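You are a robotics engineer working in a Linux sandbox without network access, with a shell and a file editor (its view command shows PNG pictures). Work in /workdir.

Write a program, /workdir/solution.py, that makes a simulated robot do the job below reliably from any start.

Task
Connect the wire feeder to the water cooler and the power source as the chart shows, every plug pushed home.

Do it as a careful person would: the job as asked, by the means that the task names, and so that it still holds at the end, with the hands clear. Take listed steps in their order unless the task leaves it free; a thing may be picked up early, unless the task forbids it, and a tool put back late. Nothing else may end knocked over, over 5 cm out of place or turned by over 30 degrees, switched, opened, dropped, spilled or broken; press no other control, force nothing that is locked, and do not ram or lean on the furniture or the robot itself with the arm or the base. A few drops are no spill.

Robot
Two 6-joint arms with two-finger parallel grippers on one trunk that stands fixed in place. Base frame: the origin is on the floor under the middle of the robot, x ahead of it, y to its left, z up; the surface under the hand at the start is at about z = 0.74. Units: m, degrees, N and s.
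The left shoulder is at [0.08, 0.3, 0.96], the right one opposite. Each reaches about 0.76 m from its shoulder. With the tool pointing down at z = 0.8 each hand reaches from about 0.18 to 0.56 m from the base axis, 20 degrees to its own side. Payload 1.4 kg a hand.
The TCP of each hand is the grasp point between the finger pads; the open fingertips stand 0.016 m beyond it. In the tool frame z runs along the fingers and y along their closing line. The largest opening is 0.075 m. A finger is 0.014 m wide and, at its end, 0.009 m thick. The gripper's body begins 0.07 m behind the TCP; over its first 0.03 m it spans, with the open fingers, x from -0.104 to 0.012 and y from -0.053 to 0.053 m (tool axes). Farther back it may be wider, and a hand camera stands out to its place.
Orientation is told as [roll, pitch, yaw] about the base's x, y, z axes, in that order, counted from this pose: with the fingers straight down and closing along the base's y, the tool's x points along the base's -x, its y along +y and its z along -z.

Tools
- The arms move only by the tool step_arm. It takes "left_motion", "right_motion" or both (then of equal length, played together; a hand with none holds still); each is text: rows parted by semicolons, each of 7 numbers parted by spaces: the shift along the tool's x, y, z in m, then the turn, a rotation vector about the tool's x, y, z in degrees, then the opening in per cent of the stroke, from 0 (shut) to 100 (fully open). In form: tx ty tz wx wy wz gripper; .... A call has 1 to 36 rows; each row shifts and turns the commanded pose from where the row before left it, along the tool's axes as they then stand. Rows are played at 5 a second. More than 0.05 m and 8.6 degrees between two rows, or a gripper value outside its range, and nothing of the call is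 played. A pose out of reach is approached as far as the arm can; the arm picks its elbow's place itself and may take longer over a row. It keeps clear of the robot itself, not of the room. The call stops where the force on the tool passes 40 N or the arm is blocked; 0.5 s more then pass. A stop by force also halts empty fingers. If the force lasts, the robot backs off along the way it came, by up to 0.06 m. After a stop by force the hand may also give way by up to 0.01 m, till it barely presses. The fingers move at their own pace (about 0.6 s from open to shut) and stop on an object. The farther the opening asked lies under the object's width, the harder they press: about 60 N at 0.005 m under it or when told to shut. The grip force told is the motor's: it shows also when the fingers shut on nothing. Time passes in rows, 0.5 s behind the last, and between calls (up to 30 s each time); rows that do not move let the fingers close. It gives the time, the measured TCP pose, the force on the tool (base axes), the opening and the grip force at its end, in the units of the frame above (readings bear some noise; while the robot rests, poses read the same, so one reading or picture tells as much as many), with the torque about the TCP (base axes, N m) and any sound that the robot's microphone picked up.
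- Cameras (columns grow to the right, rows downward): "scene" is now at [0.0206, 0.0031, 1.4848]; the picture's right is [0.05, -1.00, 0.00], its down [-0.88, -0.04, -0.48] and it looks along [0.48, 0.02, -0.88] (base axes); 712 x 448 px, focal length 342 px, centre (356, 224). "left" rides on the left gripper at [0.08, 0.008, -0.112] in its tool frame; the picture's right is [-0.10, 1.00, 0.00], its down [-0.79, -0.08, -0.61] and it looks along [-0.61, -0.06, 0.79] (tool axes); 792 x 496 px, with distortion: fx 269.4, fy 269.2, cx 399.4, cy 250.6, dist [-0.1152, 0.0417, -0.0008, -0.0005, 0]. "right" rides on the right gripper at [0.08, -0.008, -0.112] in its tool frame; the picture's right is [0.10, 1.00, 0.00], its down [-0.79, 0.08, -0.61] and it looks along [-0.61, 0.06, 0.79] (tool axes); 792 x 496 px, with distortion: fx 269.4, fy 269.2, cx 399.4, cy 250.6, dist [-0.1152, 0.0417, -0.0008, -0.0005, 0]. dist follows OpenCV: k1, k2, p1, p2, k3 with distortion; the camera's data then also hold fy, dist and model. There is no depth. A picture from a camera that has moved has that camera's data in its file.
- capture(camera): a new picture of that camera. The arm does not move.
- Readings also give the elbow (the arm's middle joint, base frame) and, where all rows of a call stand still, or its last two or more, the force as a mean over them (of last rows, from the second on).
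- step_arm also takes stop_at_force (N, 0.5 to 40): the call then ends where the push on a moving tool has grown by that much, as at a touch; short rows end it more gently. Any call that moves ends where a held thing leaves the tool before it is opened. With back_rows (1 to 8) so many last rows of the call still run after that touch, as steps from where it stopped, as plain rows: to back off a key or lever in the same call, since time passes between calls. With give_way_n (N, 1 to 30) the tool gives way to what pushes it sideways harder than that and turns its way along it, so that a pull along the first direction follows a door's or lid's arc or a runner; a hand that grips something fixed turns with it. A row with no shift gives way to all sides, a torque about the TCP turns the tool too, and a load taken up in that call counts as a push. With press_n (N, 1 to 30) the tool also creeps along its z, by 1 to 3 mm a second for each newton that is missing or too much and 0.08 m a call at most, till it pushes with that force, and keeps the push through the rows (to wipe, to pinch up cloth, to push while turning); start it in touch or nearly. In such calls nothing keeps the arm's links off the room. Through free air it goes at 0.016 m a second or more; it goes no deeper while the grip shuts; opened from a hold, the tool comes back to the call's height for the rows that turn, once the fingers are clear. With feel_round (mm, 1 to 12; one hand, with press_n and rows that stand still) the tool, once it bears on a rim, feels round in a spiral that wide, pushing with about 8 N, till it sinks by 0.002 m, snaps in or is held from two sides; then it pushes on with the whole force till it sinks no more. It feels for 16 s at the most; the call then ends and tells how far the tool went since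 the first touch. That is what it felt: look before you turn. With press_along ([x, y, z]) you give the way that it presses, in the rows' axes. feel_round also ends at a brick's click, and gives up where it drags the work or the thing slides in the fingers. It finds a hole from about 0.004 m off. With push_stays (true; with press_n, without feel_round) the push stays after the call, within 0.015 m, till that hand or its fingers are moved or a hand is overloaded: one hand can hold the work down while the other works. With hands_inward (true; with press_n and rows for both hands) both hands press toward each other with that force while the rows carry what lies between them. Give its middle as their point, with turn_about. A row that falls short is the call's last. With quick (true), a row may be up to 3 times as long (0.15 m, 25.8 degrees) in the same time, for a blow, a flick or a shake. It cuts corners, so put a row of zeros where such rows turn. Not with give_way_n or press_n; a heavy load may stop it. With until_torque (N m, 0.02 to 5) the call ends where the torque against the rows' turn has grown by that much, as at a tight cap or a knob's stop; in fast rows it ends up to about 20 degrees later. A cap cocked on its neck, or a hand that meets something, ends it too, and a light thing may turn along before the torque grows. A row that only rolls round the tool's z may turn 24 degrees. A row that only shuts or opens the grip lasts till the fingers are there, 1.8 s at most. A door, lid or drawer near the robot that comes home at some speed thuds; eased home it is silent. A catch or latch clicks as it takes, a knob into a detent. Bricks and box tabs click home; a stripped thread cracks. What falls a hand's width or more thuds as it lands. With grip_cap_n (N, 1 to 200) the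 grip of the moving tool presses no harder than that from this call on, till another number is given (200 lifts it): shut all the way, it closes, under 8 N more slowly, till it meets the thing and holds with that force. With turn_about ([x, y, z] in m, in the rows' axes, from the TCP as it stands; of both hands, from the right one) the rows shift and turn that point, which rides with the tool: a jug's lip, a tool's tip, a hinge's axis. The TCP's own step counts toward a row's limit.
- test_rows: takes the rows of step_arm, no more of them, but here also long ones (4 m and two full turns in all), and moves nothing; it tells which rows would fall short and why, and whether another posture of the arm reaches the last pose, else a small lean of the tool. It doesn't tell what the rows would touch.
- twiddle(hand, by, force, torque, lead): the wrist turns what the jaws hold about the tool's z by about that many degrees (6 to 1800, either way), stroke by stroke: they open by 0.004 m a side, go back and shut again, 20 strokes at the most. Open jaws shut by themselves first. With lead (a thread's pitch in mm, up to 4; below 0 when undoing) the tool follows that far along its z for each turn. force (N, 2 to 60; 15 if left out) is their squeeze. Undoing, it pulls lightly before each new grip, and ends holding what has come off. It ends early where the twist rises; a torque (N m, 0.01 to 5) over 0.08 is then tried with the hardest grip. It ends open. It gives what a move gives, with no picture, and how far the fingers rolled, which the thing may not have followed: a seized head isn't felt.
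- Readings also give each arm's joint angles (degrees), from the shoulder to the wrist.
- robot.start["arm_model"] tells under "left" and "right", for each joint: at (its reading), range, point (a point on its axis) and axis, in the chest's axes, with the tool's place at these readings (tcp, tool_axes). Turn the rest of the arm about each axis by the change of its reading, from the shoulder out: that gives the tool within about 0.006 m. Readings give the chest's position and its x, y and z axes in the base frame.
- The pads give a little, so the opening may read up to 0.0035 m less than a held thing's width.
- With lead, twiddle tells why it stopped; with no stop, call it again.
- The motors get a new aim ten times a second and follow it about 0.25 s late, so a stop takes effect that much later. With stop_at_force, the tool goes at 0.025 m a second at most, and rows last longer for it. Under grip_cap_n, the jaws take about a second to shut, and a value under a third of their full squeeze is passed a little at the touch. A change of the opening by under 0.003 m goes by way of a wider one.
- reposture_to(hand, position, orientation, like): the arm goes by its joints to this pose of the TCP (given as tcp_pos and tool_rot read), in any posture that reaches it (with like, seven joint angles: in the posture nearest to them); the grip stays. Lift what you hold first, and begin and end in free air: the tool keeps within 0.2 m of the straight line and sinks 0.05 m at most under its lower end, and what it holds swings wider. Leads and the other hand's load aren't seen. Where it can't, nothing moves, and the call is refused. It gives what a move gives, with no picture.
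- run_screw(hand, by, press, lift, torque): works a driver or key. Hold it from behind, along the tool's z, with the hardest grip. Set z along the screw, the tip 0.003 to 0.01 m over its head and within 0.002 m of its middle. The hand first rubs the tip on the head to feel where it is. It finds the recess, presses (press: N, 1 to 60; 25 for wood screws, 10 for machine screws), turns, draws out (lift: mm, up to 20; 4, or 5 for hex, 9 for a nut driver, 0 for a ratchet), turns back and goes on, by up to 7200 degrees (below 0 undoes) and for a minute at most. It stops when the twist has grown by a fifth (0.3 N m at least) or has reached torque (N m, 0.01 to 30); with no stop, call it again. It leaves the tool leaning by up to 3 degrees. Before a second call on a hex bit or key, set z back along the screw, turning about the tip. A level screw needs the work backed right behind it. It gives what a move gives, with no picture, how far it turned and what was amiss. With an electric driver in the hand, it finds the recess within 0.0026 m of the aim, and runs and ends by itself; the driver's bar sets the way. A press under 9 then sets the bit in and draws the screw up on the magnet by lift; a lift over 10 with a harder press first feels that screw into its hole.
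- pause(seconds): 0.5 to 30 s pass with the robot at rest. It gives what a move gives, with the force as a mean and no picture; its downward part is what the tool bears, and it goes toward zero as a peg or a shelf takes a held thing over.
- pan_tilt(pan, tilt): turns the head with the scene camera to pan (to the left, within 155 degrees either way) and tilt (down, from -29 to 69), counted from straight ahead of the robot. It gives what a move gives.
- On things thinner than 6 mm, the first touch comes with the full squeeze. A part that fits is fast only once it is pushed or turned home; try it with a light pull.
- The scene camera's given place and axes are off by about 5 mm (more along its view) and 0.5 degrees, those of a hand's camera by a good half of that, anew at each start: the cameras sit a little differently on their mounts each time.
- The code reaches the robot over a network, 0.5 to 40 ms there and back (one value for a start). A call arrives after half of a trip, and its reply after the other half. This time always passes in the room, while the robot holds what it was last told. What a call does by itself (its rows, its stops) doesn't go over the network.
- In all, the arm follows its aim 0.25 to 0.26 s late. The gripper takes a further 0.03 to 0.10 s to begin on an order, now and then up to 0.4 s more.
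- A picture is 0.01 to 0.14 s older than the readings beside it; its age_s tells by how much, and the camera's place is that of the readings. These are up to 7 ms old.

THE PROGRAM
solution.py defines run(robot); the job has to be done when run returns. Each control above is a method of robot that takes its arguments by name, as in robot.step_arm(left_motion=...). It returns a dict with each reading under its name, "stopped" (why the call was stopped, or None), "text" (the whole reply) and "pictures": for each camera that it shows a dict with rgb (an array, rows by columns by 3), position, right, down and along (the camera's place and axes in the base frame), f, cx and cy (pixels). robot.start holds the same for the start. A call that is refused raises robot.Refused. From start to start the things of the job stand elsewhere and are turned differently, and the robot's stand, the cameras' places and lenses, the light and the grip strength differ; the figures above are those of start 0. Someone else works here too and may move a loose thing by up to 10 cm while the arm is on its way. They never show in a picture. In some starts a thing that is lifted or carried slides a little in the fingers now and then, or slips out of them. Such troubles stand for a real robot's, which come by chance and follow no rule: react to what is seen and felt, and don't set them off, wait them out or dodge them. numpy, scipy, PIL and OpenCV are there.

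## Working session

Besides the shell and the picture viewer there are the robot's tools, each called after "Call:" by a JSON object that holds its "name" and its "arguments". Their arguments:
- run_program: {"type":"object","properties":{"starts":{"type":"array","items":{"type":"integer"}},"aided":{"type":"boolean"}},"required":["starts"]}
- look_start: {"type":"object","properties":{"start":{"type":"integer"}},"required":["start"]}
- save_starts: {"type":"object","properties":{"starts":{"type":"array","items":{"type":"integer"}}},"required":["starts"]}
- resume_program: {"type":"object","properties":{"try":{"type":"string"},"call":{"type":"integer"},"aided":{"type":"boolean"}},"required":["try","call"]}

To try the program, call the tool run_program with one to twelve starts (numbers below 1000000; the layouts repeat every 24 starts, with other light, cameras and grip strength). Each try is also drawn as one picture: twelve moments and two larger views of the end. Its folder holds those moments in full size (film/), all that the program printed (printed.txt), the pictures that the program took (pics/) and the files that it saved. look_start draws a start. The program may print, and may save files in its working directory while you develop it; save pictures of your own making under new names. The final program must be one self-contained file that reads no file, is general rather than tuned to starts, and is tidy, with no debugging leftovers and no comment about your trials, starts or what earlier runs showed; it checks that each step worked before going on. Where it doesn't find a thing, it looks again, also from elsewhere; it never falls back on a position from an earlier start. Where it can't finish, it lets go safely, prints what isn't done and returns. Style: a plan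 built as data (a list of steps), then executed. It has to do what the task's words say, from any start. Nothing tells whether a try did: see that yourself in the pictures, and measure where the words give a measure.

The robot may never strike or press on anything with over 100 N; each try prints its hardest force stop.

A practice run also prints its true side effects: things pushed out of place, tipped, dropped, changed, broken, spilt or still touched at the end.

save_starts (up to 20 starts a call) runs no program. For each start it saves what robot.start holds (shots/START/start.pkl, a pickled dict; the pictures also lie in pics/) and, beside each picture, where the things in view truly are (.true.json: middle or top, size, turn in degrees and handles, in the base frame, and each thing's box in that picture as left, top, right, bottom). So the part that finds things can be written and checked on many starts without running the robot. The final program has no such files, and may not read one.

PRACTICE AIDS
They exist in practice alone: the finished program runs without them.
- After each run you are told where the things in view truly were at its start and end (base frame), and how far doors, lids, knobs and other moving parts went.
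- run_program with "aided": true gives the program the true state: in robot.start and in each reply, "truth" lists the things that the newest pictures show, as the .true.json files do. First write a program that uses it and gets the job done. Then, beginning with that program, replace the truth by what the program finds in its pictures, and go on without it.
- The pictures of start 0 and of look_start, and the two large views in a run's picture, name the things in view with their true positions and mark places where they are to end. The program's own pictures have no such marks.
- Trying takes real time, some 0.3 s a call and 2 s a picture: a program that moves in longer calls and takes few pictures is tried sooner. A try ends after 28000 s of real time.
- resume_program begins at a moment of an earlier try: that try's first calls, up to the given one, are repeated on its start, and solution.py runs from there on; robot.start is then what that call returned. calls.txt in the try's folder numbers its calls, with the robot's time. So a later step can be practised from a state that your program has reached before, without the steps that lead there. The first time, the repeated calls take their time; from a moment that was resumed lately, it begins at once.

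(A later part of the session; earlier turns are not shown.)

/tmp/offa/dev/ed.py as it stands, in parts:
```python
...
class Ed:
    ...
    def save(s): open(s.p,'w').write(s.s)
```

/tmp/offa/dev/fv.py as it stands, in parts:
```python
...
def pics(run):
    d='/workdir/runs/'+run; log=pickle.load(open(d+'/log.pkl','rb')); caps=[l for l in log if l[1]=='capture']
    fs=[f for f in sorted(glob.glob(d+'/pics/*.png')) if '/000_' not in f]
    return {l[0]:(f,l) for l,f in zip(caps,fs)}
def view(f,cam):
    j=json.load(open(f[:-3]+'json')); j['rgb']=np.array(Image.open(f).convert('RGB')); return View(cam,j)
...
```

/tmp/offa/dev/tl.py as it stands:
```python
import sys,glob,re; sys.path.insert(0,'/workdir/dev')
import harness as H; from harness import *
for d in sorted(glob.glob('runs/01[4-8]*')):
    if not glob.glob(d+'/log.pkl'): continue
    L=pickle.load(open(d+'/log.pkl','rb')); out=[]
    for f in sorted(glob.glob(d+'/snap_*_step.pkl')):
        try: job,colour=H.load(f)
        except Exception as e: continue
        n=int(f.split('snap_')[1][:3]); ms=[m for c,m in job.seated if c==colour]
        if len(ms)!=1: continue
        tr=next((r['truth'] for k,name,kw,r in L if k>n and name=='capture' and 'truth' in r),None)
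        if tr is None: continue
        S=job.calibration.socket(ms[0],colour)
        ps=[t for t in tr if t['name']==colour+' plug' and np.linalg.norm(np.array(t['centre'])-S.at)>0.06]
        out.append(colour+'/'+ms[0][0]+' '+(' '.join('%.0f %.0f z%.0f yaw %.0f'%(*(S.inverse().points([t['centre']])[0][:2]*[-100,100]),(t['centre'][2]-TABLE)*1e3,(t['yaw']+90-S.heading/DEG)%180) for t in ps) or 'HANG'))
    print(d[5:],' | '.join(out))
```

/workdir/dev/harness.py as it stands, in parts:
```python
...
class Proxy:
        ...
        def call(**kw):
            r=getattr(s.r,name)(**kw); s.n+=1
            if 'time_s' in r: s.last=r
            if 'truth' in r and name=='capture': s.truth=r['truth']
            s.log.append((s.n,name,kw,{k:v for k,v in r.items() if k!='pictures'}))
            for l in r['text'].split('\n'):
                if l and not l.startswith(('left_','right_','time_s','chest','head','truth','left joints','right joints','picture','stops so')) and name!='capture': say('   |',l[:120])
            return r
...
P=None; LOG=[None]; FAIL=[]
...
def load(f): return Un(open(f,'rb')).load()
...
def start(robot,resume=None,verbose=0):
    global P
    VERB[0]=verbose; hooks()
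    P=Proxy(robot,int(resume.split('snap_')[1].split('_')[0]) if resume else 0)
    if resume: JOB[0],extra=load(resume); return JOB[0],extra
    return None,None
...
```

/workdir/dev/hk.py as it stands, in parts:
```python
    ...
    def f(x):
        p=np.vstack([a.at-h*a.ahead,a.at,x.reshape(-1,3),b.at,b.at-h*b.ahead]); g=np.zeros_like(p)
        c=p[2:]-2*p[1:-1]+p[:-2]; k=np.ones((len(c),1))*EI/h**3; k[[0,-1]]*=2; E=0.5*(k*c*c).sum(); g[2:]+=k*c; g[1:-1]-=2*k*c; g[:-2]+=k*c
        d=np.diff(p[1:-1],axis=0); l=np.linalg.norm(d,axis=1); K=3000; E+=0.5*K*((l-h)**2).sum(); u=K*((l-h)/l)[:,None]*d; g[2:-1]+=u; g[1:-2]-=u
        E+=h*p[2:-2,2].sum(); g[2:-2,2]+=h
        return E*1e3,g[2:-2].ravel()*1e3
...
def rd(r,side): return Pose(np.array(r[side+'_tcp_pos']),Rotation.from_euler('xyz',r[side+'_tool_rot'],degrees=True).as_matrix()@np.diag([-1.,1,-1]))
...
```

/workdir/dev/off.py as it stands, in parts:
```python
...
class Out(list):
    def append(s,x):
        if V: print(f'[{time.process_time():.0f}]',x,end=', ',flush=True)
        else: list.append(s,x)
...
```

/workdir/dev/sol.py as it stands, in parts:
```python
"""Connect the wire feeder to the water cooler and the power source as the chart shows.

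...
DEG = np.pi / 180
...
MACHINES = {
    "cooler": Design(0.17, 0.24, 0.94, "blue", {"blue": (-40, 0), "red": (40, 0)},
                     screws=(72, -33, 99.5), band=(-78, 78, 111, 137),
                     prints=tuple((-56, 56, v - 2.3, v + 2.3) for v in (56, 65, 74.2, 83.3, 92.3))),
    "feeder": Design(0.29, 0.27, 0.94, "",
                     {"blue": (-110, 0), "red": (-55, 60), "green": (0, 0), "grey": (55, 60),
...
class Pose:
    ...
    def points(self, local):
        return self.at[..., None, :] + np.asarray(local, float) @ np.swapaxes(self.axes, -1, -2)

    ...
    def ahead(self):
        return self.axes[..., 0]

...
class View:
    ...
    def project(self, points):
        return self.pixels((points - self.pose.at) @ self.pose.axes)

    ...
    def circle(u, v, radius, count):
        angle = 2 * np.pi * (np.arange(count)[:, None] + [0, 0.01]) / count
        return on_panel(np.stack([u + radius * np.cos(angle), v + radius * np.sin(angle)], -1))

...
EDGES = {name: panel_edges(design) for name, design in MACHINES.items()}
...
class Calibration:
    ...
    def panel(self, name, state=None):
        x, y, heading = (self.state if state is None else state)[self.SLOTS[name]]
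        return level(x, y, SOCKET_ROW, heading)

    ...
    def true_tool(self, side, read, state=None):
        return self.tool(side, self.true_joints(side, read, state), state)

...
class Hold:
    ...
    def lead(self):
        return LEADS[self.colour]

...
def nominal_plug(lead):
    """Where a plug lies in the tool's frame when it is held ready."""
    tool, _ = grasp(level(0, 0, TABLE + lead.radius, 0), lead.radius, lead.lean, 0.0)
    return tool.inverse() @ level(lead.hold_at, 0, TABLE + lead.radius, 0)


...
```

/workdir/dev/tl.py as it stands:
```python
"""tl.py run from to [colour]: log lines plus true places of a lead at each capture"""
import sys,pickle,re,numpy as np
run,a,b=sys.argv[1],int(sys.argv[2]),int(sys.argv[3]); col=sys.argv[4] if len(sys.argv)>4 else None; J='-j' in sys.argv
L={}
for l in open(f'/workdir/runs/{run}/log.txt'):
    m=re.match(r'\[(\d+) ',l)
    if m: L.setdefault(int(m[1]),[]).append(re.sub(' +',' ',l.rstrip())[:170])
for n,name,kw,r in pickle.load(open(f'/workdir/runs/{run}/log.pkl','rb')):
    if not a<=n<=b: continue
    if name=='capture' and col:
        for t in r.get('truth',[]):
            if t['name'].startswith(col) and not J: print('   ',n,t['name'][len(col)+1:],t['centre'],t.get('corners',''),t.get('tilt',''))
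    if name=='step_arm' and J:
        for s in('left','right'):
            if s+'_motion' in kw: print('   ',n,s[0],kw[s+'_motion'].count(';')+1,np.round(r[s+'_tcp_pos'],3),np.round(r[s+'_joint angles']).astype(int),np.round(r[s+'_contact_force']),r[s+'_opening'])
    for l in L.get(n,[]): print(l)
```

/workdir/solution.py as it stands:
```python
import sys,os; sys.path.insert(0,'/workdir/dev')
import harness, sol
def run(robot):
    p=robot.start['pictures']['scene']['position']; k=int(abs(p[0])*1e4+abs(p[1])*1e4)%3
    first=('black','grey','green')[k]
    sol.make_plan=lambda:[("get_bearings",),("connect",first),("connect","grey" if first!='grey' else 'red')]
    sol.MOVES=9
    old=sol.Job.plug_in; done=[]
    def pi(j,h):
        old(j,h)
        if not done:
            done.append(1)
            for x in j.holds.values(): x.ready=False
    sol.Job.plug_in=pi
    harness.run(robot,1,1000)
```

View /workdir/runs/031_start1/film.png

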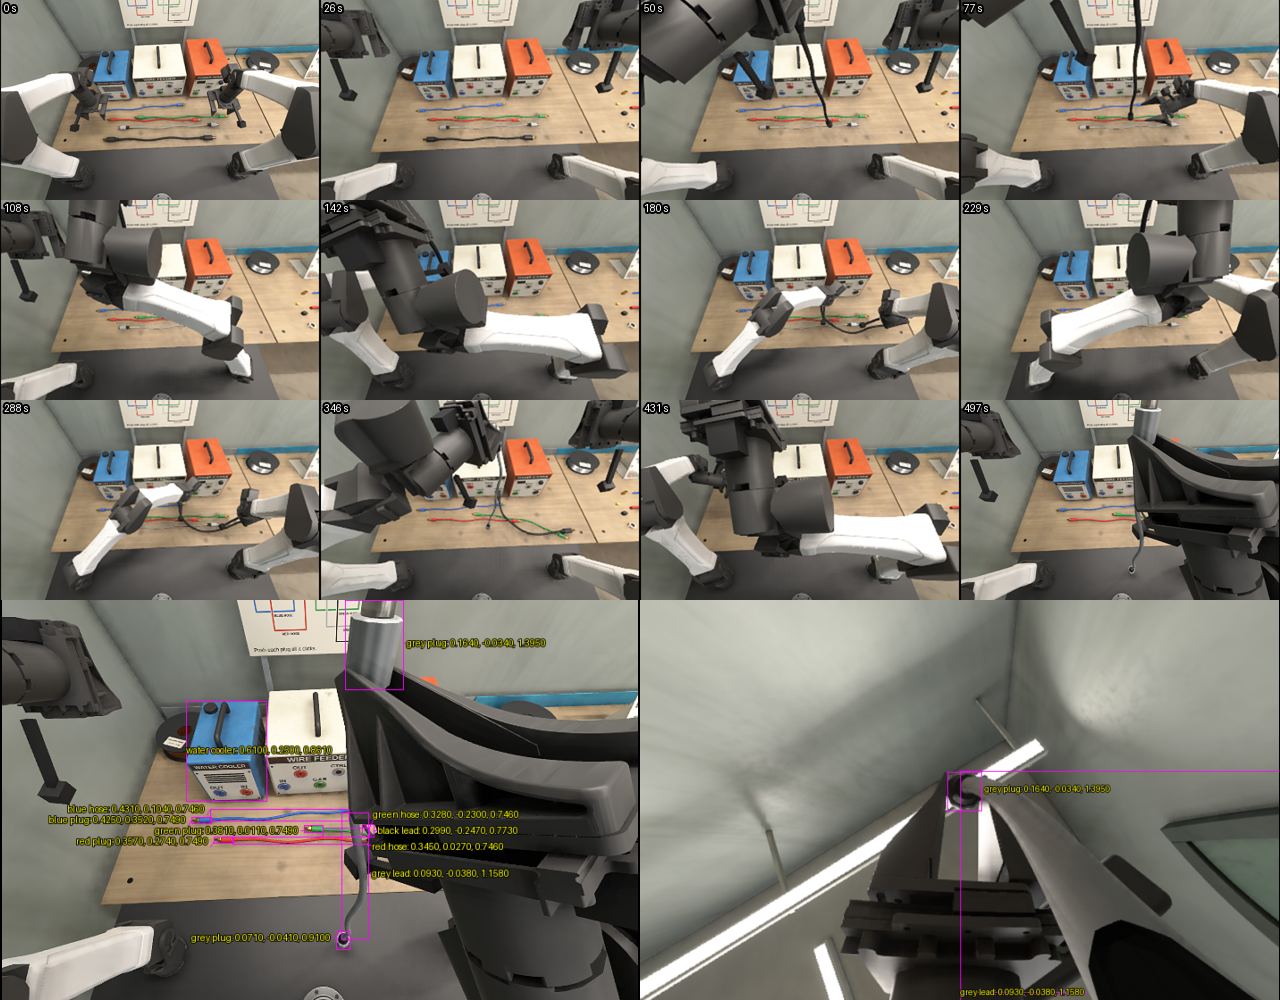

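```bash
cd /workdir/dev && grep -h -A1 'letgo' ../runs/031_start{1,3,7,10,22,2}/log.txt | grep -v '^--' | grep letgo | tr '\n' ' '; echo; for s in 1 3 7 10 22 2; do grep -A3 'letgo' ../runs/031_start$s/log.txt | grep carry | sed "s/^/$s /"; done; timeout 500 python3 hk.py 031 1:40 1:205 3:38 7:36 7:212 10:38
```

```text
[39 87s] letgo L [116 219s] letgo R [204 378s] letgo L [37 82s] letgo L [104 192s] letgo R [169 292s] letgo R [210 389s] letgo R [35 82s] letgo L [99 183s] letgo R [211 370s] letgo L [37 85s] letgo L [107 192s] letgo R [176 302s] letgo R [220 400s] letgo R [32 76s] letgo R [92 168s] letgo R [79 157s] letgo R [145 257s] letgo R 
1 [39 87s] carry L 19/+22@59 h45 dip-40 r-45 R 20/-17@-46 h42 r45
1 [40 91s] carry R 16/+8@-76 h68 dip-75 r75 L 14/+18@74 h22 dip45 r-30
1 [116 219s] carry R 20/-16@-46 h42 r45 L 20/+20@44 h42 r-45
1 [117 222s] carry L 20/-8@-76 h68 dip-75 r90 R 19/-6@-46 h22 dip75 r30
1 [204 378s] carry L 20/+21@59 h43 dip-20 r-45 R 21/-16@-46 h42 r45
1 [205 382s] carry R 20/+10@29 h66 dip-75 r-30 L 19/+14@59 h21 dip45 r-15
3 [37 82s] carry L 17/+23@88 h42 r-60 R 17/-17@-47 h42 r45
3 [38 87s] carry R 12/+13@43 h68 dip-75 r-45 L 19/+13@163 h20 dip60
3 [104 192s] carry R 17/-17@-47 h42 r45 L 16/+20@43 h42 r-45
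3 [105 196s] carry L 16/+4@43 h68 dip-75 r-60 R 17/+0@-32 h22 dip75 r30
3 [169 292s] carry R 17/-17@-47 h42 r45 L 16/+20@43 h42 r-45
3 [170 296s] carry L 17/+4@58 h68 dip-75 r-75 R 17/+0@-32 h22 dip75 r30
3 [210 389s] carry R 17/-18@-62 h43 dip-20 r45 L 16/+19@43 h42 r-45
3 [211 393s] carry L 16/+3@28 h66 dip-75 r-45 R 17/-5@-77 h21 dip45
7 [35 82s] carry L 25/+14@63 h42 dip-20 r-60 R 24/-22@-42 h42 r45
7 [36 86s] carry R 17/+4@48 h64 dip-75 r-60 L 19/+10@93 h23 dip30
7 [99 183s] carry R 24/-22@-42 h42 r45 L 25/+12@48 h42 r-45
7 [100 186s] carry L 14/-15@33 h64 dip-75 r-45 R 17/-18@-87 h21 dip75
7 [211 370s] carry L 24/+15@63 h43 dip-20 r-45 R 23/-23@-42 h42 r45
7 [212 374s] carry R 14/+3@-42 h66 dip-75 r45 L 17/+12@93 h21 dip45
10 [37 85s] carry L 23/+28@90 h42 r-60 R 22/-11@-45 h42 r45
10 [38 89s] carry R 10/+9@-30 h68 dip-75 r30 L 18/+14@150 h20 dip60 r15
10 [107 192s] carry R 22/-11@-45 h42 r45 L 22/+25@45 h42 r-45
10 [108 196s] carry L 18/+10@60 h68 dip-75 r-60 R 17/+7@-15 h22 dip75 r45
10 [176 302s] carry R 22/-11@-45 h42 r45 L 22/+25@45 h42 r-45
10 [177 306s] carry L 18/+10@60 h68 dip-75 r-60 R 17/+7@-15 h22 dip75 r45
10 [220 400s] carry R 22/-12@-60 h44 dip-40 r45 L 22/+25@45 h42 r-45
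10 [221 404s] carry L 17/-1@-30 h66 dip-75 r45 R 19/-6@-90 h21 dip45
22 [32 76s] carry R 15/-25@-55 h42 dip-20 r45 L 19/+11@35 h42 r-45
22 [33 80s] carry L 17/-19@-25 h64 dip-75 R 19/-22@-85 h19 dip60 r-15
22 [92 168s] carry R 16/-23@-25 h42 r30 L 19/+11@35 h42 r-45
22 [93 171s] carry L 17/-19@-25 h64 dip-75 R 19/-18@-70 h21 dip89
2 [79 157s] carry R 17/-8@-59 h43 dip-20 r45 L 19/+29@31 h42 r-30
2 [80 161s] carry L 18/+4@16 h66 dip-75 r-30 R 19/-3@-74 h21 dip45 r15
2 [145 257s] carry R 18/-7@-44 h42 r45 L 19/+29@31 h42 r-30
2 [146 260s] carry L 18/+4@1 h66 dip-75 R 19/+2@-44 h21 dip75
1:40 black
    r 8,-105 -29,-187 -14,-201 -1,-204 1,-205 -14,-203 -37,-182 -42,-144 -35,-126 | -27,-125 -66,-106 -89,-80 -98,-53 -90,-31 -69,-21 -36,-21 |
1:205 grey
    r 21,-46 -53,-138 -42,-160 -30,-170 -28,-175 -40,-173 -50,-152 -39,-122 | -37,-125 -67,-104 -82,-77 -81,-49 -65,-29 -41,-20 -8,-22 |
3:38 black
    r 17,-135 -29,-155 -30,-174 -22,-180 -11,-183 0,-185 -4,-185 -29,-172 -38,-137 | -25,-135 -53,-133 -76,-122 -93,-101 -98,-69 -96,-49 -85,-53 -57,-62 -31,-70 6,-52 |
7:36 green
    r 12,-84 -55,-178 -33,-190 -16,-192 -12,-194 -26,-193 -43,-173 -37,-139 | -37,-140 -61,-142 -83,-127 -87,-92 -81,-71 -74,-61 -63,-55 -48,-55 -31,-48 -19,-46 -5,-40 |
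7:212 grey
    r 27,-42 -58,-136 -46,-159 -34,-169 -32,-174 -43,-171 -51,-151 -39,-122 | -38,-125 -76,-103 -100,-75 -105,-48 -91,-32 -59,-30 -35,-29 |
10:38 black
    r 11,-112 -33,-155 -29,-175 -19,-181 -11,-182 -8,-183 -21,-178 -38,-154 -38,-137 | -24,-137 -69,-129 -104,-104 -118,-74 -110,-67 -53,-74 -18,-54 |
```

```bash
cd /workdir/dev && cat > ih.py <<'E'
"""ih.py run start...: held plugs against the truth at each capture (offset of the centre in mm, tilt true-believed)"""
from fv import *
import harness as H
from hk import rd
for s in sys.argv[2:]:
    d=f'/workdir/runs/{sys.argv[1]}_start{s}'; log=pickle.load(open(d+'/log.pkl','rb')); print('##',s,end=''); last={}
    snaps=sorted((int(f.split('snap_')[1].split('_')[0]),f) for f in glob.glob(d+'/snap_*.pkl')); cache={}
    for n,name,kw,r in log:
        if 'left_tcp_pos' in r: rr=r
        if name!='capture' or 'truth' not in r: continue
        fs=[f for k,f in snaps if k>=n and 'look' in f]
        if not fs: continue
        if fs[0] not in cache: cache={fs[0]:H.load(fs[0])[0]}
        job=cache[fs[0]]
        for side,h in job.holds.items():
            if h.behind!=h.lead.hold_at or h.sighting or rr[side+'_opening']>0.03: continue
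            p=job.calibration.true_tool(side,rd(rr,side))@nominal_plug(h.lead); c=p.at-p.ahead*h.lead.length/2
            ts=[t for t in r['truth'] if t['name']==h.colour+' plug' and np.linalg.norm(np.array(t['centre'])-c)<0.04]
            if not ts: continue
            t=ts[0]; e=(np.array(t['centre'])-c)@p.axes*1e3; tb=np.arccos(-p.ahead[2])/DEG
            key=(side,h.colour,round(tb/5)); 
            if last.get(side)!=key: print(f"\n  {n} {side[0]} {h.colour} {e.round(0)} tilt {t['tilt']} vs {tb:.0f} zside {np.arcsin(p.axes[2,2])/DEG:.0f}@{np.arctan2(p.axes[1,2],p.axes[0,2])/DEG:.0f} w{rr[side+'_opening']}",end='')
            last[side]=key
    print()
E
python3 ih.py 031 1 10 3 7 2 22
```

```text
## 1
  45 r black [-2.  7.  7.] tilt 149 vs 162 zside 5@180 w0.0246
  49 r black [1. 9. 8.] tilt 145 vs 166 zside -0@165 w0.0246
  81 r black [ 4. -0.  1.] tilt 102 vs 88 zside 88@-92 w0.0246
  81 l black [4. 2. 1.] tilt 91 vs 90 zside 89@86 w0.0248
  122 l black [-2. -0.  3.] tilt 164 vs 167 zside 2@-164 w0.0245
  138 l black [1. 2. 3.] tilt 102 vs 90 zside 89@110 w0.0245
  140 l black [3. 2. 0.] tilt 100 vs 87 zside 87@-14 w0.0245
  210 r grey [-5.  6.  2.] tilt 164 vs 165 zside 14@179 w0.0224
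## 10
  43 r black [ 7.  2. -3.] tilt 165 vs 164 zside 13@179 w0.0246
  63 r black [ 5. -1. -4.] tilt 88 vs 89 zside 89@-96 w0.0246
  63 l black [-2.  1.  4.] tilt 90 vs 90 zside 74@91 w0.0245
  113 l black [ 3.  7. -3.] tilt 165 vs 164 zside 8@180 w0.0248
  129 l black [-1. -1.  3.] tilt 101 vs 90 zside 74@92 w0.0248
  129 r black [ 4. -2.  4.] tilt 95 vs 87 zside 87@-94 w0.0247
  163 r black [ 4. -2.  3.] tilt 99 vs 91 zside 51@-94 w0.0247
  182 l black [ 4.  7. -5.] tilt 165 vs 164 zside 8@179 w0.0245
  226 l grey [ 1.  6. -6.] tilt 166 vs 165 zside 11@-164 w0.0214
  250 l grey [-2.  0.  1.] tilt 93 vs 90 zside 89@91 w0.0214
  250 r grey [-3. -1.  5.] tilt 93 vs 89 zside 89@-120 w0.0225
## 3
  43 r black [  1.   1. -10.] tilt 168 vs 167 zside 10@178 w0.0244
  64 r black [  2.   0. -11.] tilt 91 vs 88 zside 88@-87 w0.0244
  64 l black [-2.  0.  1.] tilt 92 vs 92 zside 88@137 w0.025
  110 l black [1. 0. 3.] tilt 164 vs 164 zside 7@165 w0.0248
  125 l black [ 1. -0. -0.] tilt 95 vs 90 zside 89@109 w0.0248
  125 r black [ 0. -0. -2.] tilt 87 vs 87 zside 87@-95 w0.0246
  157 r black [-0. -2.  1.] tilt 91 vs 91 zside 57@-111 w0.0246
  175 l black [-0. -0.  3.] tilt 164 vs 164 zside 4@165 w0.0246
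  216 l grey [-2.  0.  3.] tilt 166 vs 164 zside 11@165 w0.0223
  242 l grey [-1.  0. -0.] tilt 93 vs 89 zside 89@37 w0.0223
  242 r grey [ 2. -1. -0.] tilt 93 vs 89 zside 89@-97 w0.0222
## 7
  41 r green [ 1. -0.  2.] tilt 165 vs 165 zside 8@164 w0.0156
  63 r green [-1.  2.  2.] tilt 90 vs 89 zside 89@-105 w0.0156
  63 l green [ 4. -1.  1.] tilt 89 vs 89 zside 89@-13 w0.0158
  105 l green [ 3.  5. -4.] tilt 165 vs 165 zside 10@164 w0.0159
  133 l green [ 0. -2. -1.] tilt 91 vs 89 zside 89@44 w0.0159
  217 r grey [ 1.  1. -1.] tilt 166 vs 164 zside 11@-180 w0.022
  243 r grey [ 2.  2. -4.] tilt 86 vs 89 zside 89@-82 w0.0219
  243 l grey [ 1.  1. -8.] tilt 88 vs 89 zside 89@23 w0.0225
  245 l grey [ 1.  1. -8.] tilt 93 vs 94 zside 86@-177 w0.0225
  271 r grey [ 2. -0. -4.] tilt 92 vs 93 zside 84@125 w0.0219
## 2
  85 l grey [4. 2. 3.] tilt 167 vs 165 zside 13@164 w0.0225
  107 l grey [1. 0. 0.] tilt 91 vs 89 zside 88@35 w0.0225
  107 r grey [ 3. -0. -2.] tilt 90 vs 89 zside 89@-118 w0.0225
  151 l grey [-1. -0. -1.] tilt 173 vs 165 zside 15@165 w0.0224
  167 l grey [-4. -0. -1.] tilt 100 vs 90 zside 89@86 w0.0224
  257 r grey [-9.  1.  9.] tilt 169 vs 93 zside 84@111 w0.0223
## 22
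  38 l green [ 8. -3. -5.] tilt 166 vs 165 zside 14@165 w0.0159
  58 l green [ 7. -0.  2.] tilt 91 vs 87 zside 87@-4 w0.0159
  58 r green [ 3.  1. -3.] tilt 89 vs 89 zside 89@-113 w0.0159
  98 l green [-1. -2. -5.] tilt 166 vs 165 zside 14@165 w0.0161
  114 l green [0. 1. 0.] tilt 91 vs 90 zside 90@47 w0.0161
  141 r green [ 4.  1. -3.] tilt 88 vs 87 zside 87@3 w0.0162
  143 r green [ 4. -1. -3.] tilt 89 vs 89 zside 89@11 w0.0162
```

```bash
cd /workdir/dev && cat > ov.py <<'E'
"""ov.py run start:call...: panel model drawn on the pictures"""
from fv import *
import harness as H
T=[]
for a in sys.argv[2:]:
    s,n=a.split(':'); run=f'{sys.argv[1]}_start{s}'; P=pics(run); k=max(k for k in P if k<=int(n))
    job,(cam,pose)=H.load(f'/workdir/runs/{run}/snap_{k:03d}_look.pkl'); v=view(P[k][0],cam); v.pose=pose; im=cv2.resize(v.rgb[...,::-1].astype(np.uint8),None,fx=1.5,fy=1.5,interpolation=cv2.INTER_CUBIC)
    for m in MACHINES:
        uv,ins=v.project(job.calibration.panel(m).points(EDGES[m][:,0]))
        for u in uv[ins]: cv2.circle(im,tuple(int(x) for x in (u+0.5)*1.5),1,(255,0,255),-1)
    for t in P[k][1][3].get('truth',[]):
        if t['name'] in('power source','wire feeder','water cooler'):
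            m=[x for x in MACHINES if x in t['name']][0]; p=job.calibration.panel(m); print(k,m,((np.array(t['centre'])-p.points([(MACHINES[m].depth/2,0,0)])[0])@p.axes*1e3).round(1)[:2],t.get('turned'),round(p.heading/DEG,1))
    im=im[:700,150:1050].copy(); cv2.putText(im,f'{s}:{k}',(5,22),0,0.7,(0,255,255),2); T.append(im)
while len(T)%2: T.append(0*T[0])
cv2.imwrite('g.png',np.vstack([np.hstack(T[i:i+2]) for i in range(0,len(T),2)]))
E
python3 ov.py 031 2:196 2:198; grep -h '^\[19[0-9] ' ../runs/031_start2/log.txt | cut -c1-200; python3 tl.py 031_start2 198 215 -j | cut -c1-150
```

```text
196 power [-7.6 -0.5] None -7.2
198 power [-7.5 -0.4] None -7.2
[190 326s]    | heard: snap
[191 329s]    tips  rim 5.1 [1.0 1.1 1.6:(8.6 2.3 1.3 6N)(13.7 4.9 1.1 11N)(15.6 5.8 0.7 13N)(16.1 5.8 0.9 11N)(18.5 7.1 1.4 18N)(22.2 8.1 2.8 11N)(24.4 8.3 2.0 23N) =11.5]
[194 334s] carry R 7/-32@-6 h12
[196 337s] rise -0.2 T(0 -2.1 -0.4) tilt 92
[198 339s] push Rp roll -5 held [-0.7  0.   0. ] T(0 -1.5 -0.0) tilt 92
[198 339s] push Rp roll -5 held [-0.7 0. 0. ] T(0 -1.5 -0.0) tilt 92
    199 r 2 [ 0.422 -0.387  0.854] [-14   5   0 141 -12  89  -2] [-2.  1. -1.] 0.0218
    200 r 2 [ 0.421 -0.387  0.854] [-14   5   0 141 -12  89  -2] [-2.  0. -1.] 0.0218
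    201 r 2 [ 0.422 -0.386  0.854] [-14   5   0 141 -12  89  -2] [-2. -0. -0.] 0.0218
    202 r 9 [ 0.43  -0.388  0.855] [-14   7   0 139 -12  89  -2] [-2.  1.  0.] 0.0218
    203 r 2 [ 0.432 -0.386  0.854] [-14   7   0 139 -12  89  -1] [-1. -0. -0.] 0.0218
    204 r 2 [ 0.434 -0.386  0.853] [-13   8   0 138 -12  89  -1] [-1.  0. -1.] 0.0218
    205 r 2 [ 0.436 -0.386  0.853] [-13   8   0 138 -12  89  -1] [ 2. -1. -1.] 0.0218
    206 r 2 [ 0.436 -0.386  0.852] [-13   8   0 138 -12  89  -1] [-3.  1.  0.] 0.0218
    207 r 4 [ 0.438 -0.386  0.852] [-13   9   0 138 -12  89  -1] [-8.  0.  0.] 0.0218
    208 r 13 [ 0.431 -0.392  0.852] [-15   7   0 139 -13  88  -2] [-1. -0. -4.] 0.0218
    209 r 4 [ 0.435 -0.393  0.852] [-15   8   0 138 -12  88  -2] [-2.  0.  0.] 0.0218
    210 r 4 [ 0.438 -0.393  0.852] [-14   9   0 137 -12  88  -2] [-7.  1. -1.] 0.0218
    211 r 4 [ 0.439 -0.393  0.851] [-14   9   0 137 -11  88  -2] [-11.   2.  -2.] 0.0218
    212 r 14 [ 0.432 -0.394  0.851] [-15   8   0 139 -13  88  -2] [-2.  1.  0.] 0.0218
    213 r 4 [ 0.435 -0.395  0.851] [-15   9   0 138 -12  88  -2] [-2. -0.  0.] 0.0218
    214 r 4 [ 0.437 -0.396  0.852] [-15   9   0 137 -12  88  -2] [-8.  2. -0.] 0.0218
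    215 r 12 [ 0.431 -0.394  0.856] [-15   7   0 138 -12  88  -2] [-1.  0. -1.] 0.0218
```

View /workdir/dev/g.png

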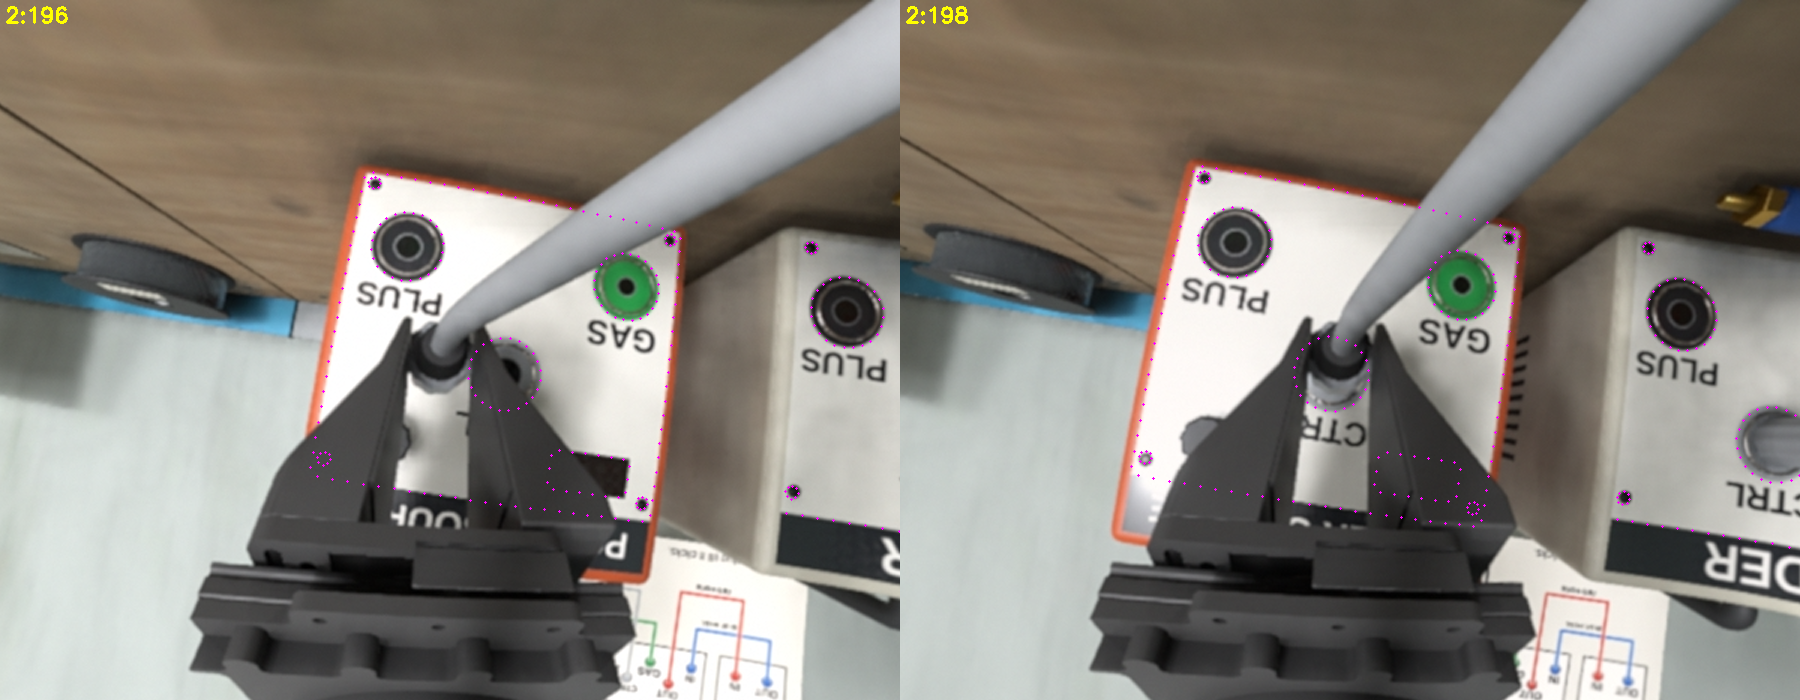

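```bash
cd /workdir/dev && python3 tl.py 031_start22 9 19 | cut -c1-150; python3 tl.py 031_start3 172 184 black| cut -c1-190;  python3 tl.py 031_start10 180 190 black | cut -c1-190; python3 - <<'E'
from PIL import Image
import glob
fs=sorted(glob.glob('/workdir/runs/031_start22/film/*'))[1:4]+sorted(glob.glob('/workdir/runs/031_start3/film/*'))[7:10]
print(fs)
W=Image.new('RGB',(1920,800))
for i,f in enumerate(fs): W.paste(Image.open(f),(640*(i%3),400*(i//3)))
W.save('g.png')
E
```

```text
[9 26s] arms ['left', 'right'] mounted {'right', 'left'}
[9 26s] == green real 53
[10 26s] hold R 9/-41@-76 s28 l0 r0 m13 match 0.53 T(4 1.2 0.0) tilt 90
[12 33s] aimed [-0. 0.2] 1.7
[15 39s] shut 0.016 F [-0.6 0.5 0.7] tool err [-2.6 0.6 2.7] [-0.2 0.3 -0.1]
[16 40s] hoist R
[16 40s] carry R 23/+5@-145 h67 dip-75 r-150
[18 52s] | heard: thud, thud
[18 52s] take L
[174 308s] down L
    175 lead [0.294, 0.003, 1.19] [[0.298, -0.004, 1.125], [0.297, 0.023, 1.412], [0.297, 0.023, 1.412], [0.289, -0.009, 0.982]] 
    175 plug [0.299, 0.033, 1.449]  164
    175 plug [0.289, -0.009, 0.929]  0
[175 308s] carry L 16/+19@13 h48 dip-20 r-15
[176 313s] carry L 15/+38@43 h36 dip-20
[177 317s] carry L 16/+48@89 h8
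[180 323s] | stopped in row 8 (left hand): the force on the tool changed by as much as was asked; the commanded pose now lies on the
[183 333s] | heard: thud, thud
[183 333s] == grey real 692
    184 lead [0.204, 0.326, 0.028] [[0.143, 0.2, 0.05], [0.206, 0.524, 0.013], [0.206, 0.524, 0.013], [0.081, 0.179, 0.058]] 
    184 plug [0.044, 0.167, 0.06]  92
    184 plug [0.191, 0.56, 0.013]  91
[184 333s] hold R 14/-24@-90 s28 l0 r0 m13 match 0.74 T(1 -0.1 0.0) tilt 90
[181 317s] down L
    182 lead [0.345, 0.021, 1.192] [[0.349, 0.015, 1.127], [0.35, 0.039, 1.414], [0.35, 0.039, 1.414], [0.341, 0.01, 0.983]] 
    182 plug [0.353, 0.049, 1.451]  165
    182 plug [0.341, 0.011, 0.931]  1
[182 317s] carry L 17/+25@30 h48 dip-20 r-15
[183 323s] carry L 17/+44@60 h36 dip-20 r-15
[184 326s] carry L 17/+48@90 h8
[190 339s] | heard: thud, thud
[190 339s] == grey real 702
['/workdir/runs/031_start22/film/01_26s.png', '/workdir/runs/031_start22/film/02_39s.png', '/workdir/runs/031_start22/film/03_68s.png', '/workdir/runs/031_start3/film/07_228s.png', '/workdir/runs/031_start3/film/08_281s.png', '/workdir/runs/031_start3/film/09_333s.png']
```

View /workdir/dev/g.png

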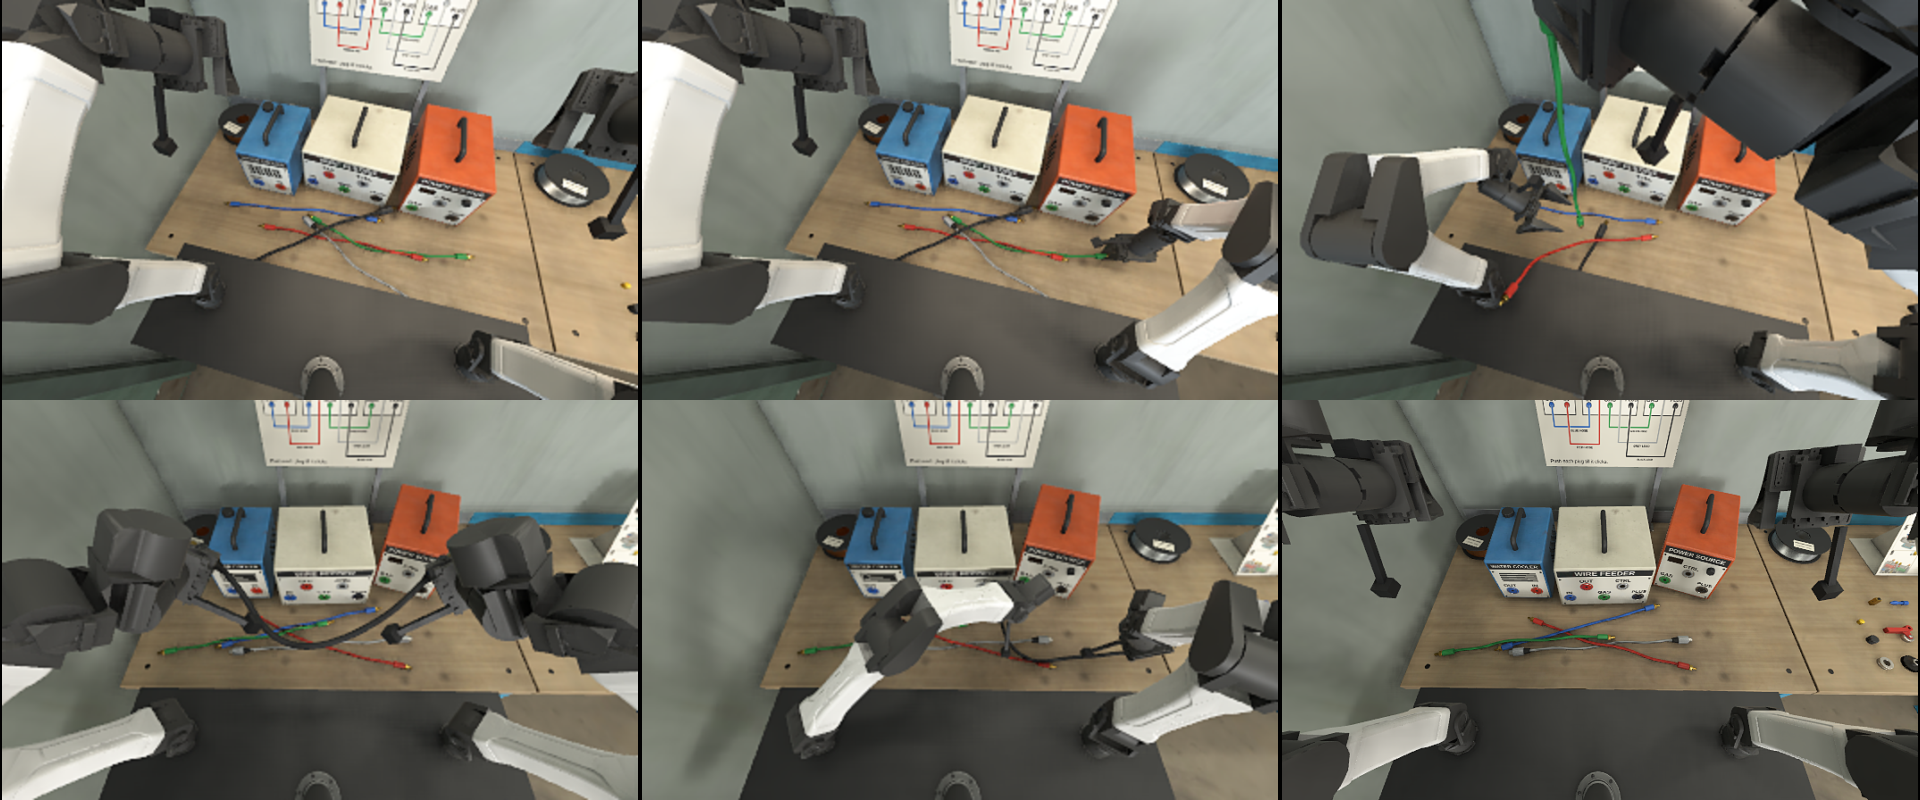

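```bash
cd /workdir/dev && python3 sm.py '030*' | cut -c1-330; cat rid.py; grep -l thud ../runs/02[5-9]*/log.txt
```

```text
##### 030_start10
black 25s: [10] L~f 23/+14@89 s34 flip m2 0.80 hoist takeR18.... (m0.86) ^-3.8 letgo takeL41.. (m0.81) ^-0.8 pushLf59 roll-15 ok x4 pushRp97 roll35 ok x8
green 246s: [143] L~f 10/+15@95 s28 flip l40 m-1 0.73 hoist takeR150..... (m0.78) ^-3.2 letgo takeL175..... (m0.71) ^0.2 pushLf198 ok x3 pushRp230 ok x2
grey 431s: [257] L~f 18/+23@95 s28 m3 0.55 hoist takeR265.. !!269 the plug does not hang where it should; hoist takeR271... (m0.23) !!283 the plug does not hang still; hoist takeR286... (m0.10) !!" hoist takeR302.. (m-0.01) !!" hoist takeR315... (m0.26) ^-12.0 !!332 the plug does not lie right between the fingers; hoist takeR336
red 1040s: [556] L~c 7/+30@79 s28 r-15 m-1 0.64 down
blue 1067s: [570] R~f 15/-37@-106 s28 m3 0.27 hoist takeL578.. (m0.60) ^0.4 letgo takeR596..... (m0.73) ^-2.2 !!618 the right arm fell short; letgo !!620 the left arm fell short; letgo !!" letgo !!" letgo takeR627.. (m0.72) ^-0.8 !!643 the right arm fell short; letgo !!645  row 16 (left hand): the arm was blocked (arm ne; letgo 
red 1421s: [757] L~c 17/+48@92 s28 flip m3 0.78 hoist takeR765.. (m0.79) ^-1.4 letgo takeL783... (m0.69) ^-0.6 pushRf803 ok x1 pushLc825 ok x1
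grey 1579s: [847] L~f 13/+47@81 s28 m3 0.59 hoist takeR855.... (m0.33) ^-12.0 !!874 the plug does not lie right between the fingers; hoist takeR878.. (m0.32) ^-12.0 !!"
##### 030_start2
black 23s: [10] L~f 21/+26@86 s34 flip m2 0.89 hoist takeR17.... (m0.38) ^-3.0 letgo takeL39...... (m0.83) ^-5.8 pushLf65 roll-15 ok x1 pushRp90 roll35 ok x1
green 197s: [120] R~p 12/-41@-90 s28 m3 0.74 hoist takeL129........ (m0.84) ^-0.6 letgo takeR159....... (m0.85) ^-3.0 pushLf187 ok x1 pushRp212 ok x2
grey 388s: [239] L~f 18/+12@89 s28 flip m3 0.81 hoist takeR247.... (m0.71) ^-12.0 !!264 the plug does not lie right between the fingers; hoist takeR268.. (m0.80) ^-12.0 !!" hoist takeR287.. (m0.73) ^-12.0 !!" hoist takeR306.. (m0.72) ^-12.0 !!" hoist takeR324.. (m0.72) ^-12.0 !!" hoist takeR343.. (m0.76) ^-12.0 !!" hoist takeR36
red 1078s: [601] L~c 13/+27@86 s28 flip m3 0.82 down !!609  row 1 (left hand): the held thing left the tool; !!609 !! The red lead has slipped out of the left hand;
blue 1098s: [612] L~c 2/+40@94 s28 l-20 m2 0.67 hoist takeR620.. (m0.76) ^-1.8 letgo takeL639...... (m0.71) ^-11.8 !!662 the plug does not lie right between the fingers; hoist takeL666.. (m0.72) ^-0.4 pushRf683 ok x1 pushLc708 ok x2
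red 1301s: [735] L~c 13/+24@89 s80 flip m0 0.32 hoist !!742  row 10 (left hand):  40 N ; hoist takeR746..... (m0.83) ^-1.2 letgo takeL769. !!771 the plug does not hang where it should; hoist takeL774. !!" hoist takeL779. !!" hoist takeL784. !!" hoist takeL788. !!" hoist takeL792. !!" down THUD, THUD [811] NOHOLD !!811 the red le
grey 1550s: [819] L~f 19/+44@101 s28 m3 0.76 hoist takeR827.... (m0.73) ^-12.0 !!845 the plug does not lie right between the fingers;
##### 030_start20
black 23s: [10] R~p 26/-27@-89 s34 m2 0.80 hoist takeL18..... (m0.84) ^-2.0 letgo takeR43....... (m0.87) ^0.6 !!70 the right arm fell short; letgo takeL74.... (m0.79) ^-0.8 pushLf96 ok x1 pushRp123 roll35 ok x2
green 248s: [152] L~f 11/+15@94 s28 flip r15 m-1 0.66 hoist takeR160.... (m0.78) ^-1.2 letgo takeL183...... (m0.62) ^-1.0 pushLf208 ok x5 pushRp245 roll5 ok x1
grey 436s: [268] L~f 21/+22@92 s28 flip m3 0.55 !!273  row 1 (left hand):  40 N ; [277] L~f 20/+16@102 s86 flip m-0 0.58 hoist takeR284........ (m0.57) ^-12.0 !!311 the plug does not lie right between the fingers; hoist takeR316....... (m0.53) ^-12.0 !!" hoist takeR345... (m0.33) ^-12.0 !!" hoist takeR367.. (m0.50) ^-3.8 letgo t
red 893s: [456] L~c 14/+32@91 s28 m3 0.62 down
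blue 920s: [476] L~c -1/+46@75 s80 m0 0.00 !!481 the fingers did not close on it alone; [491] L~c -1/+41@85 s128 l-20 m-3 0.00 high4 hoist takeR499. !!501 the plug does not hang where it should; down [512] R~f 17/+6@-40 s44 flip m2 0.46 hoist takeL519.. !!523 the hanging plug is out of reach; hoist takeL526. !!528 the plug does 
red 1221s: [575] L~c 16/+45@90 s28 l20 m2 0.66 hoist takeR583... (m0.78) ^0.2 letgo takeL604. !!606 the plug does not hang where it should; hoist takeL608. !!" hoist takeL612. !!" hoist takeL616. !!" hoist takeL620. !!" hoist takeL624. !!" down THUD, THUD THUD [643] NOHOLD !!643 the red lead is not in view and in reach; [650] NO
grey 1429s: [651] R~p 22/-51@-85 s28 m3 0.56 hoist takeL659. !!661 the plug does not hang where it should; hoist takeL663. !!" hoist takeL667. !!" hoist takeL671. !!" hoist takeL675. !!" down [688] L~f 22/-0@103 s28 flip m2 0.70 hoist takeR697..... (m0.55) ^-12.0 !!718 the plug does not lie right between the fingers;
##### 030_start22
black 23s: [10] R~p 9/-3@-59 s190 flip m-10 0.34 hoist takeL17.... (m0.56) ^-2.8 letgo SHORT takeR39....... SHORT (m0.68) ^-2.4 pushLf67 ok x1 pushRp93 roll40 ok x1
green 199s: [119] R~p 9/-41@-74 s28 m3 0.74 hoist takeL128.. (m0.60) ^-1.4 letgo takeR147..... (m0.56) ^-2.6 pushLf171 ok x3 pushRp203 ok x1
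grey 367s: [225] L~f 14/+7@60 s28 flip m3 0.54 hoist takeR233... (m0.40) ^-12.0 !!250 the plug does not lie right between the fingers; hoist takeR255... (m0.50) ^-12.0 !!" hoist takeR277.. (m0.44) ^-12.0 !!" hoist takeR297.. (m0.46) ^-12.0 !!" hoist takeR317.... (m0.59) ^-12.0 !!" hoist takeR341.. (m0.45) ^-12.0 !!" hoist takeR3
red 1016s: [519] L~c 16/+4@77 s28 m1 0.61 down
blue 1044s: [533] L~c 15/+36@107 s28 m3 0.41 hoist takeR541.. (m0.59) ^-1.6 letgo takeL560..... (m0.58) ^-1.6 pushRf584 roll10 ok x2 pushLc615 ok x2
red 1214s: [643] L~c 25/+35@95 s80 m0 0.73 hoist takeR651.. (m0.52) ^0.6 letgo takeL670..... (m0.43) ^-1.6 pushRf693 ok x5 pushLc730 !!771 the plug did not find the socket; x10 down [780] L~c 22/+35@86 s92 m-1 0.66 down [794] L~c 25/+30@82 s104 m-4 0.65 high5 down [808] L!c 20/+38@79 m-1 0.63 high11 down [822] L~c 20/+42@85 s28 
##### 030_start4
black 23s: [10] L~f 24/+20@85 s34 flip m2 0.84 hoist takeR17.... (m0.86) ^-2.6 letgo SHORT takeL40... (m0.81) ^-3.2 pushLf59 roll-15 ok x1 pushRp88 roll40 !!129 the plug did not find the socket; x10 down [138] R!p 19/-48@-77 m12 0.66 pushRp146 roll35 ok x1
green 287s: [172] L~f 3/+13@85 s28 flip r30 m-15 0.76 high8 !!177 the fingers did not close on it alone; [181] L~f 3/+13@80 s28 flip l20 r30 m-12 0.82 high10 !!" [190] R~p 3/+11@76 s44 l20 r-30 m-17 0.82 high12 !!" [199] L~f 6/-2@76 s176 flip l20 r15 m-23 0.84 blind high4 hoist takeR206. !!208 the plug does not hang where it sho
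grey 665s: [345] L~f 20/+9@92 s28 flip m3 0.66 hoist takeR353.. (m0.55) ^-12.0 !!368 the plug does not lie right between the fingers; hoist takeR372.. (m0.54) ^-12.0 !!" hoist takeR391.. (m0.49) ^-12.0 !!" hoist takeR409.. (m0.34) !!422 the fingers did not close on it alone; hoist takeR426.. (m0.44) ^-12.0 !!440 the plug does no
red 1191s: [608] L~c 17/+28@98 s80 m-3 0.72 high8 down
blue 1218s: [622] R~f 19/+32@-100 s28 flip l40 m1 0.60 hoist takeL629.. (m0.69) ^-2.0 letgo takeR648... (m0.75) ^-0.8 pushRf668 ok x4 pushLc701 !!740 the plug did not find the socket; x10 down [749] L!c 14/+46@73 m14 0.65 pushLc757 ok x3
red 1506s: [789] L~c 5/+53@84 s36 flip l-20 m2 0.68 high14 !!794 the fingers did not close on it alone; [798] L~c 5/+53@83 s36 flip l-20 m2 0.73 high17 !!" [807] L~c 7/+40@71 s164 m-14 0.72 high5 hoist takeR815.. (m0.77) ^-0.6 letgo takeL833..... (m0.70) ^-3.6 pushRf857 ok x1
##### 030_start5
black 24s: [10] L~f 24/+20@90 s34 flip m2 0.86 hoist takeR18... (m0.89) ^4.6 letgo takeL38.... (m0.78) ^0.0 pushLf60 roll-5 ok x8 pushRp110 roll45 !!155 the plug did not find the socket; x10 down [164] R!p 15/-47@-74 m13 0.67 pushRp172 roll35 ok x1
green 332s: [193] R~p 11/-25@-93 s80 flip m-3 0.46 hoist takeL202.... (m0.72) ^-1.2 letgo takeR225.... (m0.77) ^0.4 pushLf247 ok x9 pushRp297 roll5 !!348 the plug did not click home; x9 down [357] R!p 23/-33@-73 m14 0.63 pushRp365 roll5 !!407 the plug did not find the socket; x10 down [416] R!p 26/-33@-86 r-7 m12 0.60 high4 !!42
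grey 988s: [568] R~p 18/-41@-88 s28 m3 0.58 hoist takeL576. !!578 the plug does not hang where it should; hoist takeL580. !!" hoist takeL584. !!" hoist takeL588. !!" hoist takeL592. !!" down [605] R~p 19/-47@-87 s28 m3 0.60 hoist takeL613. !!" hoist takeL617. !!" hoist takeL621. !!" hoist takeL625. !!" hoist takeL629. !!" down [
red 1363s: [679] L~c 18/+33@93 s28 m3 0.75 !!684  row 1 (left hand):  40 N ; [688] R~f 17/-17@-87 s28 m3 0.59 down
blue 1410s: [702] L~c 10/+19@95 s28 flip r15 m-1 0.54 hoist takeR710.. (m0.75) ^-2.4 letgo takeL729.. (m0.61) ^-0.2 pushRf746 ok x1 pushLc773 ok x9
red 1611s: [822] R~f 24/-46@-95 s28 m3 0.64 hoist takeL831.... (m0.65) ^-0.4 letgo takeR854...... (m0.74) ^-0.6 pushRf880 ok x2
import sys,pickle; sys.path.insert(0,'/workdir/dev')
from sol import *
for n in map(int,sys.argv[1:]):
    class R: pass
    r=R(); r.start=pickle.load(open(f'/workdir/shots/{n}/start.pkl','rb')); job=Job(r); b=Bench(job.look('scene',r.start['pictures']['scene']),job.calibration)
    C={}
    for c,l in LEADS.items():
        e=b.ends(l)[:2]
        if e: C[c]=np.vstack([x.course for x in e])
    out=[]
    for u in C:
        for l in C:
            if u!=l and b.lies_on(LEADS[u],C[u],LEADS[l],C[l]):
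                x=C[u][distances(C[u][:,:2],C[l][:,:2]).min(1)<0.004]; out.append(f'{u}>{l}({(b.shows(LEADS[u].look,x)-b.shows(LEADS[l].look,x)).mean():.1f})')
    print(n,len(C),*out,flush=True)
../runs/026_start10/log.txt
../runs/027_start0/log.txt
../runs/027_start10/log.txt
../runs/027_start11/log.txt
../runs/027_start20/log.txt
../runs/027_start3/log.txt
../runs/027_start4/log.txt
../runs/028_start2/log.txt
../runs/029_start2/log.txt
```

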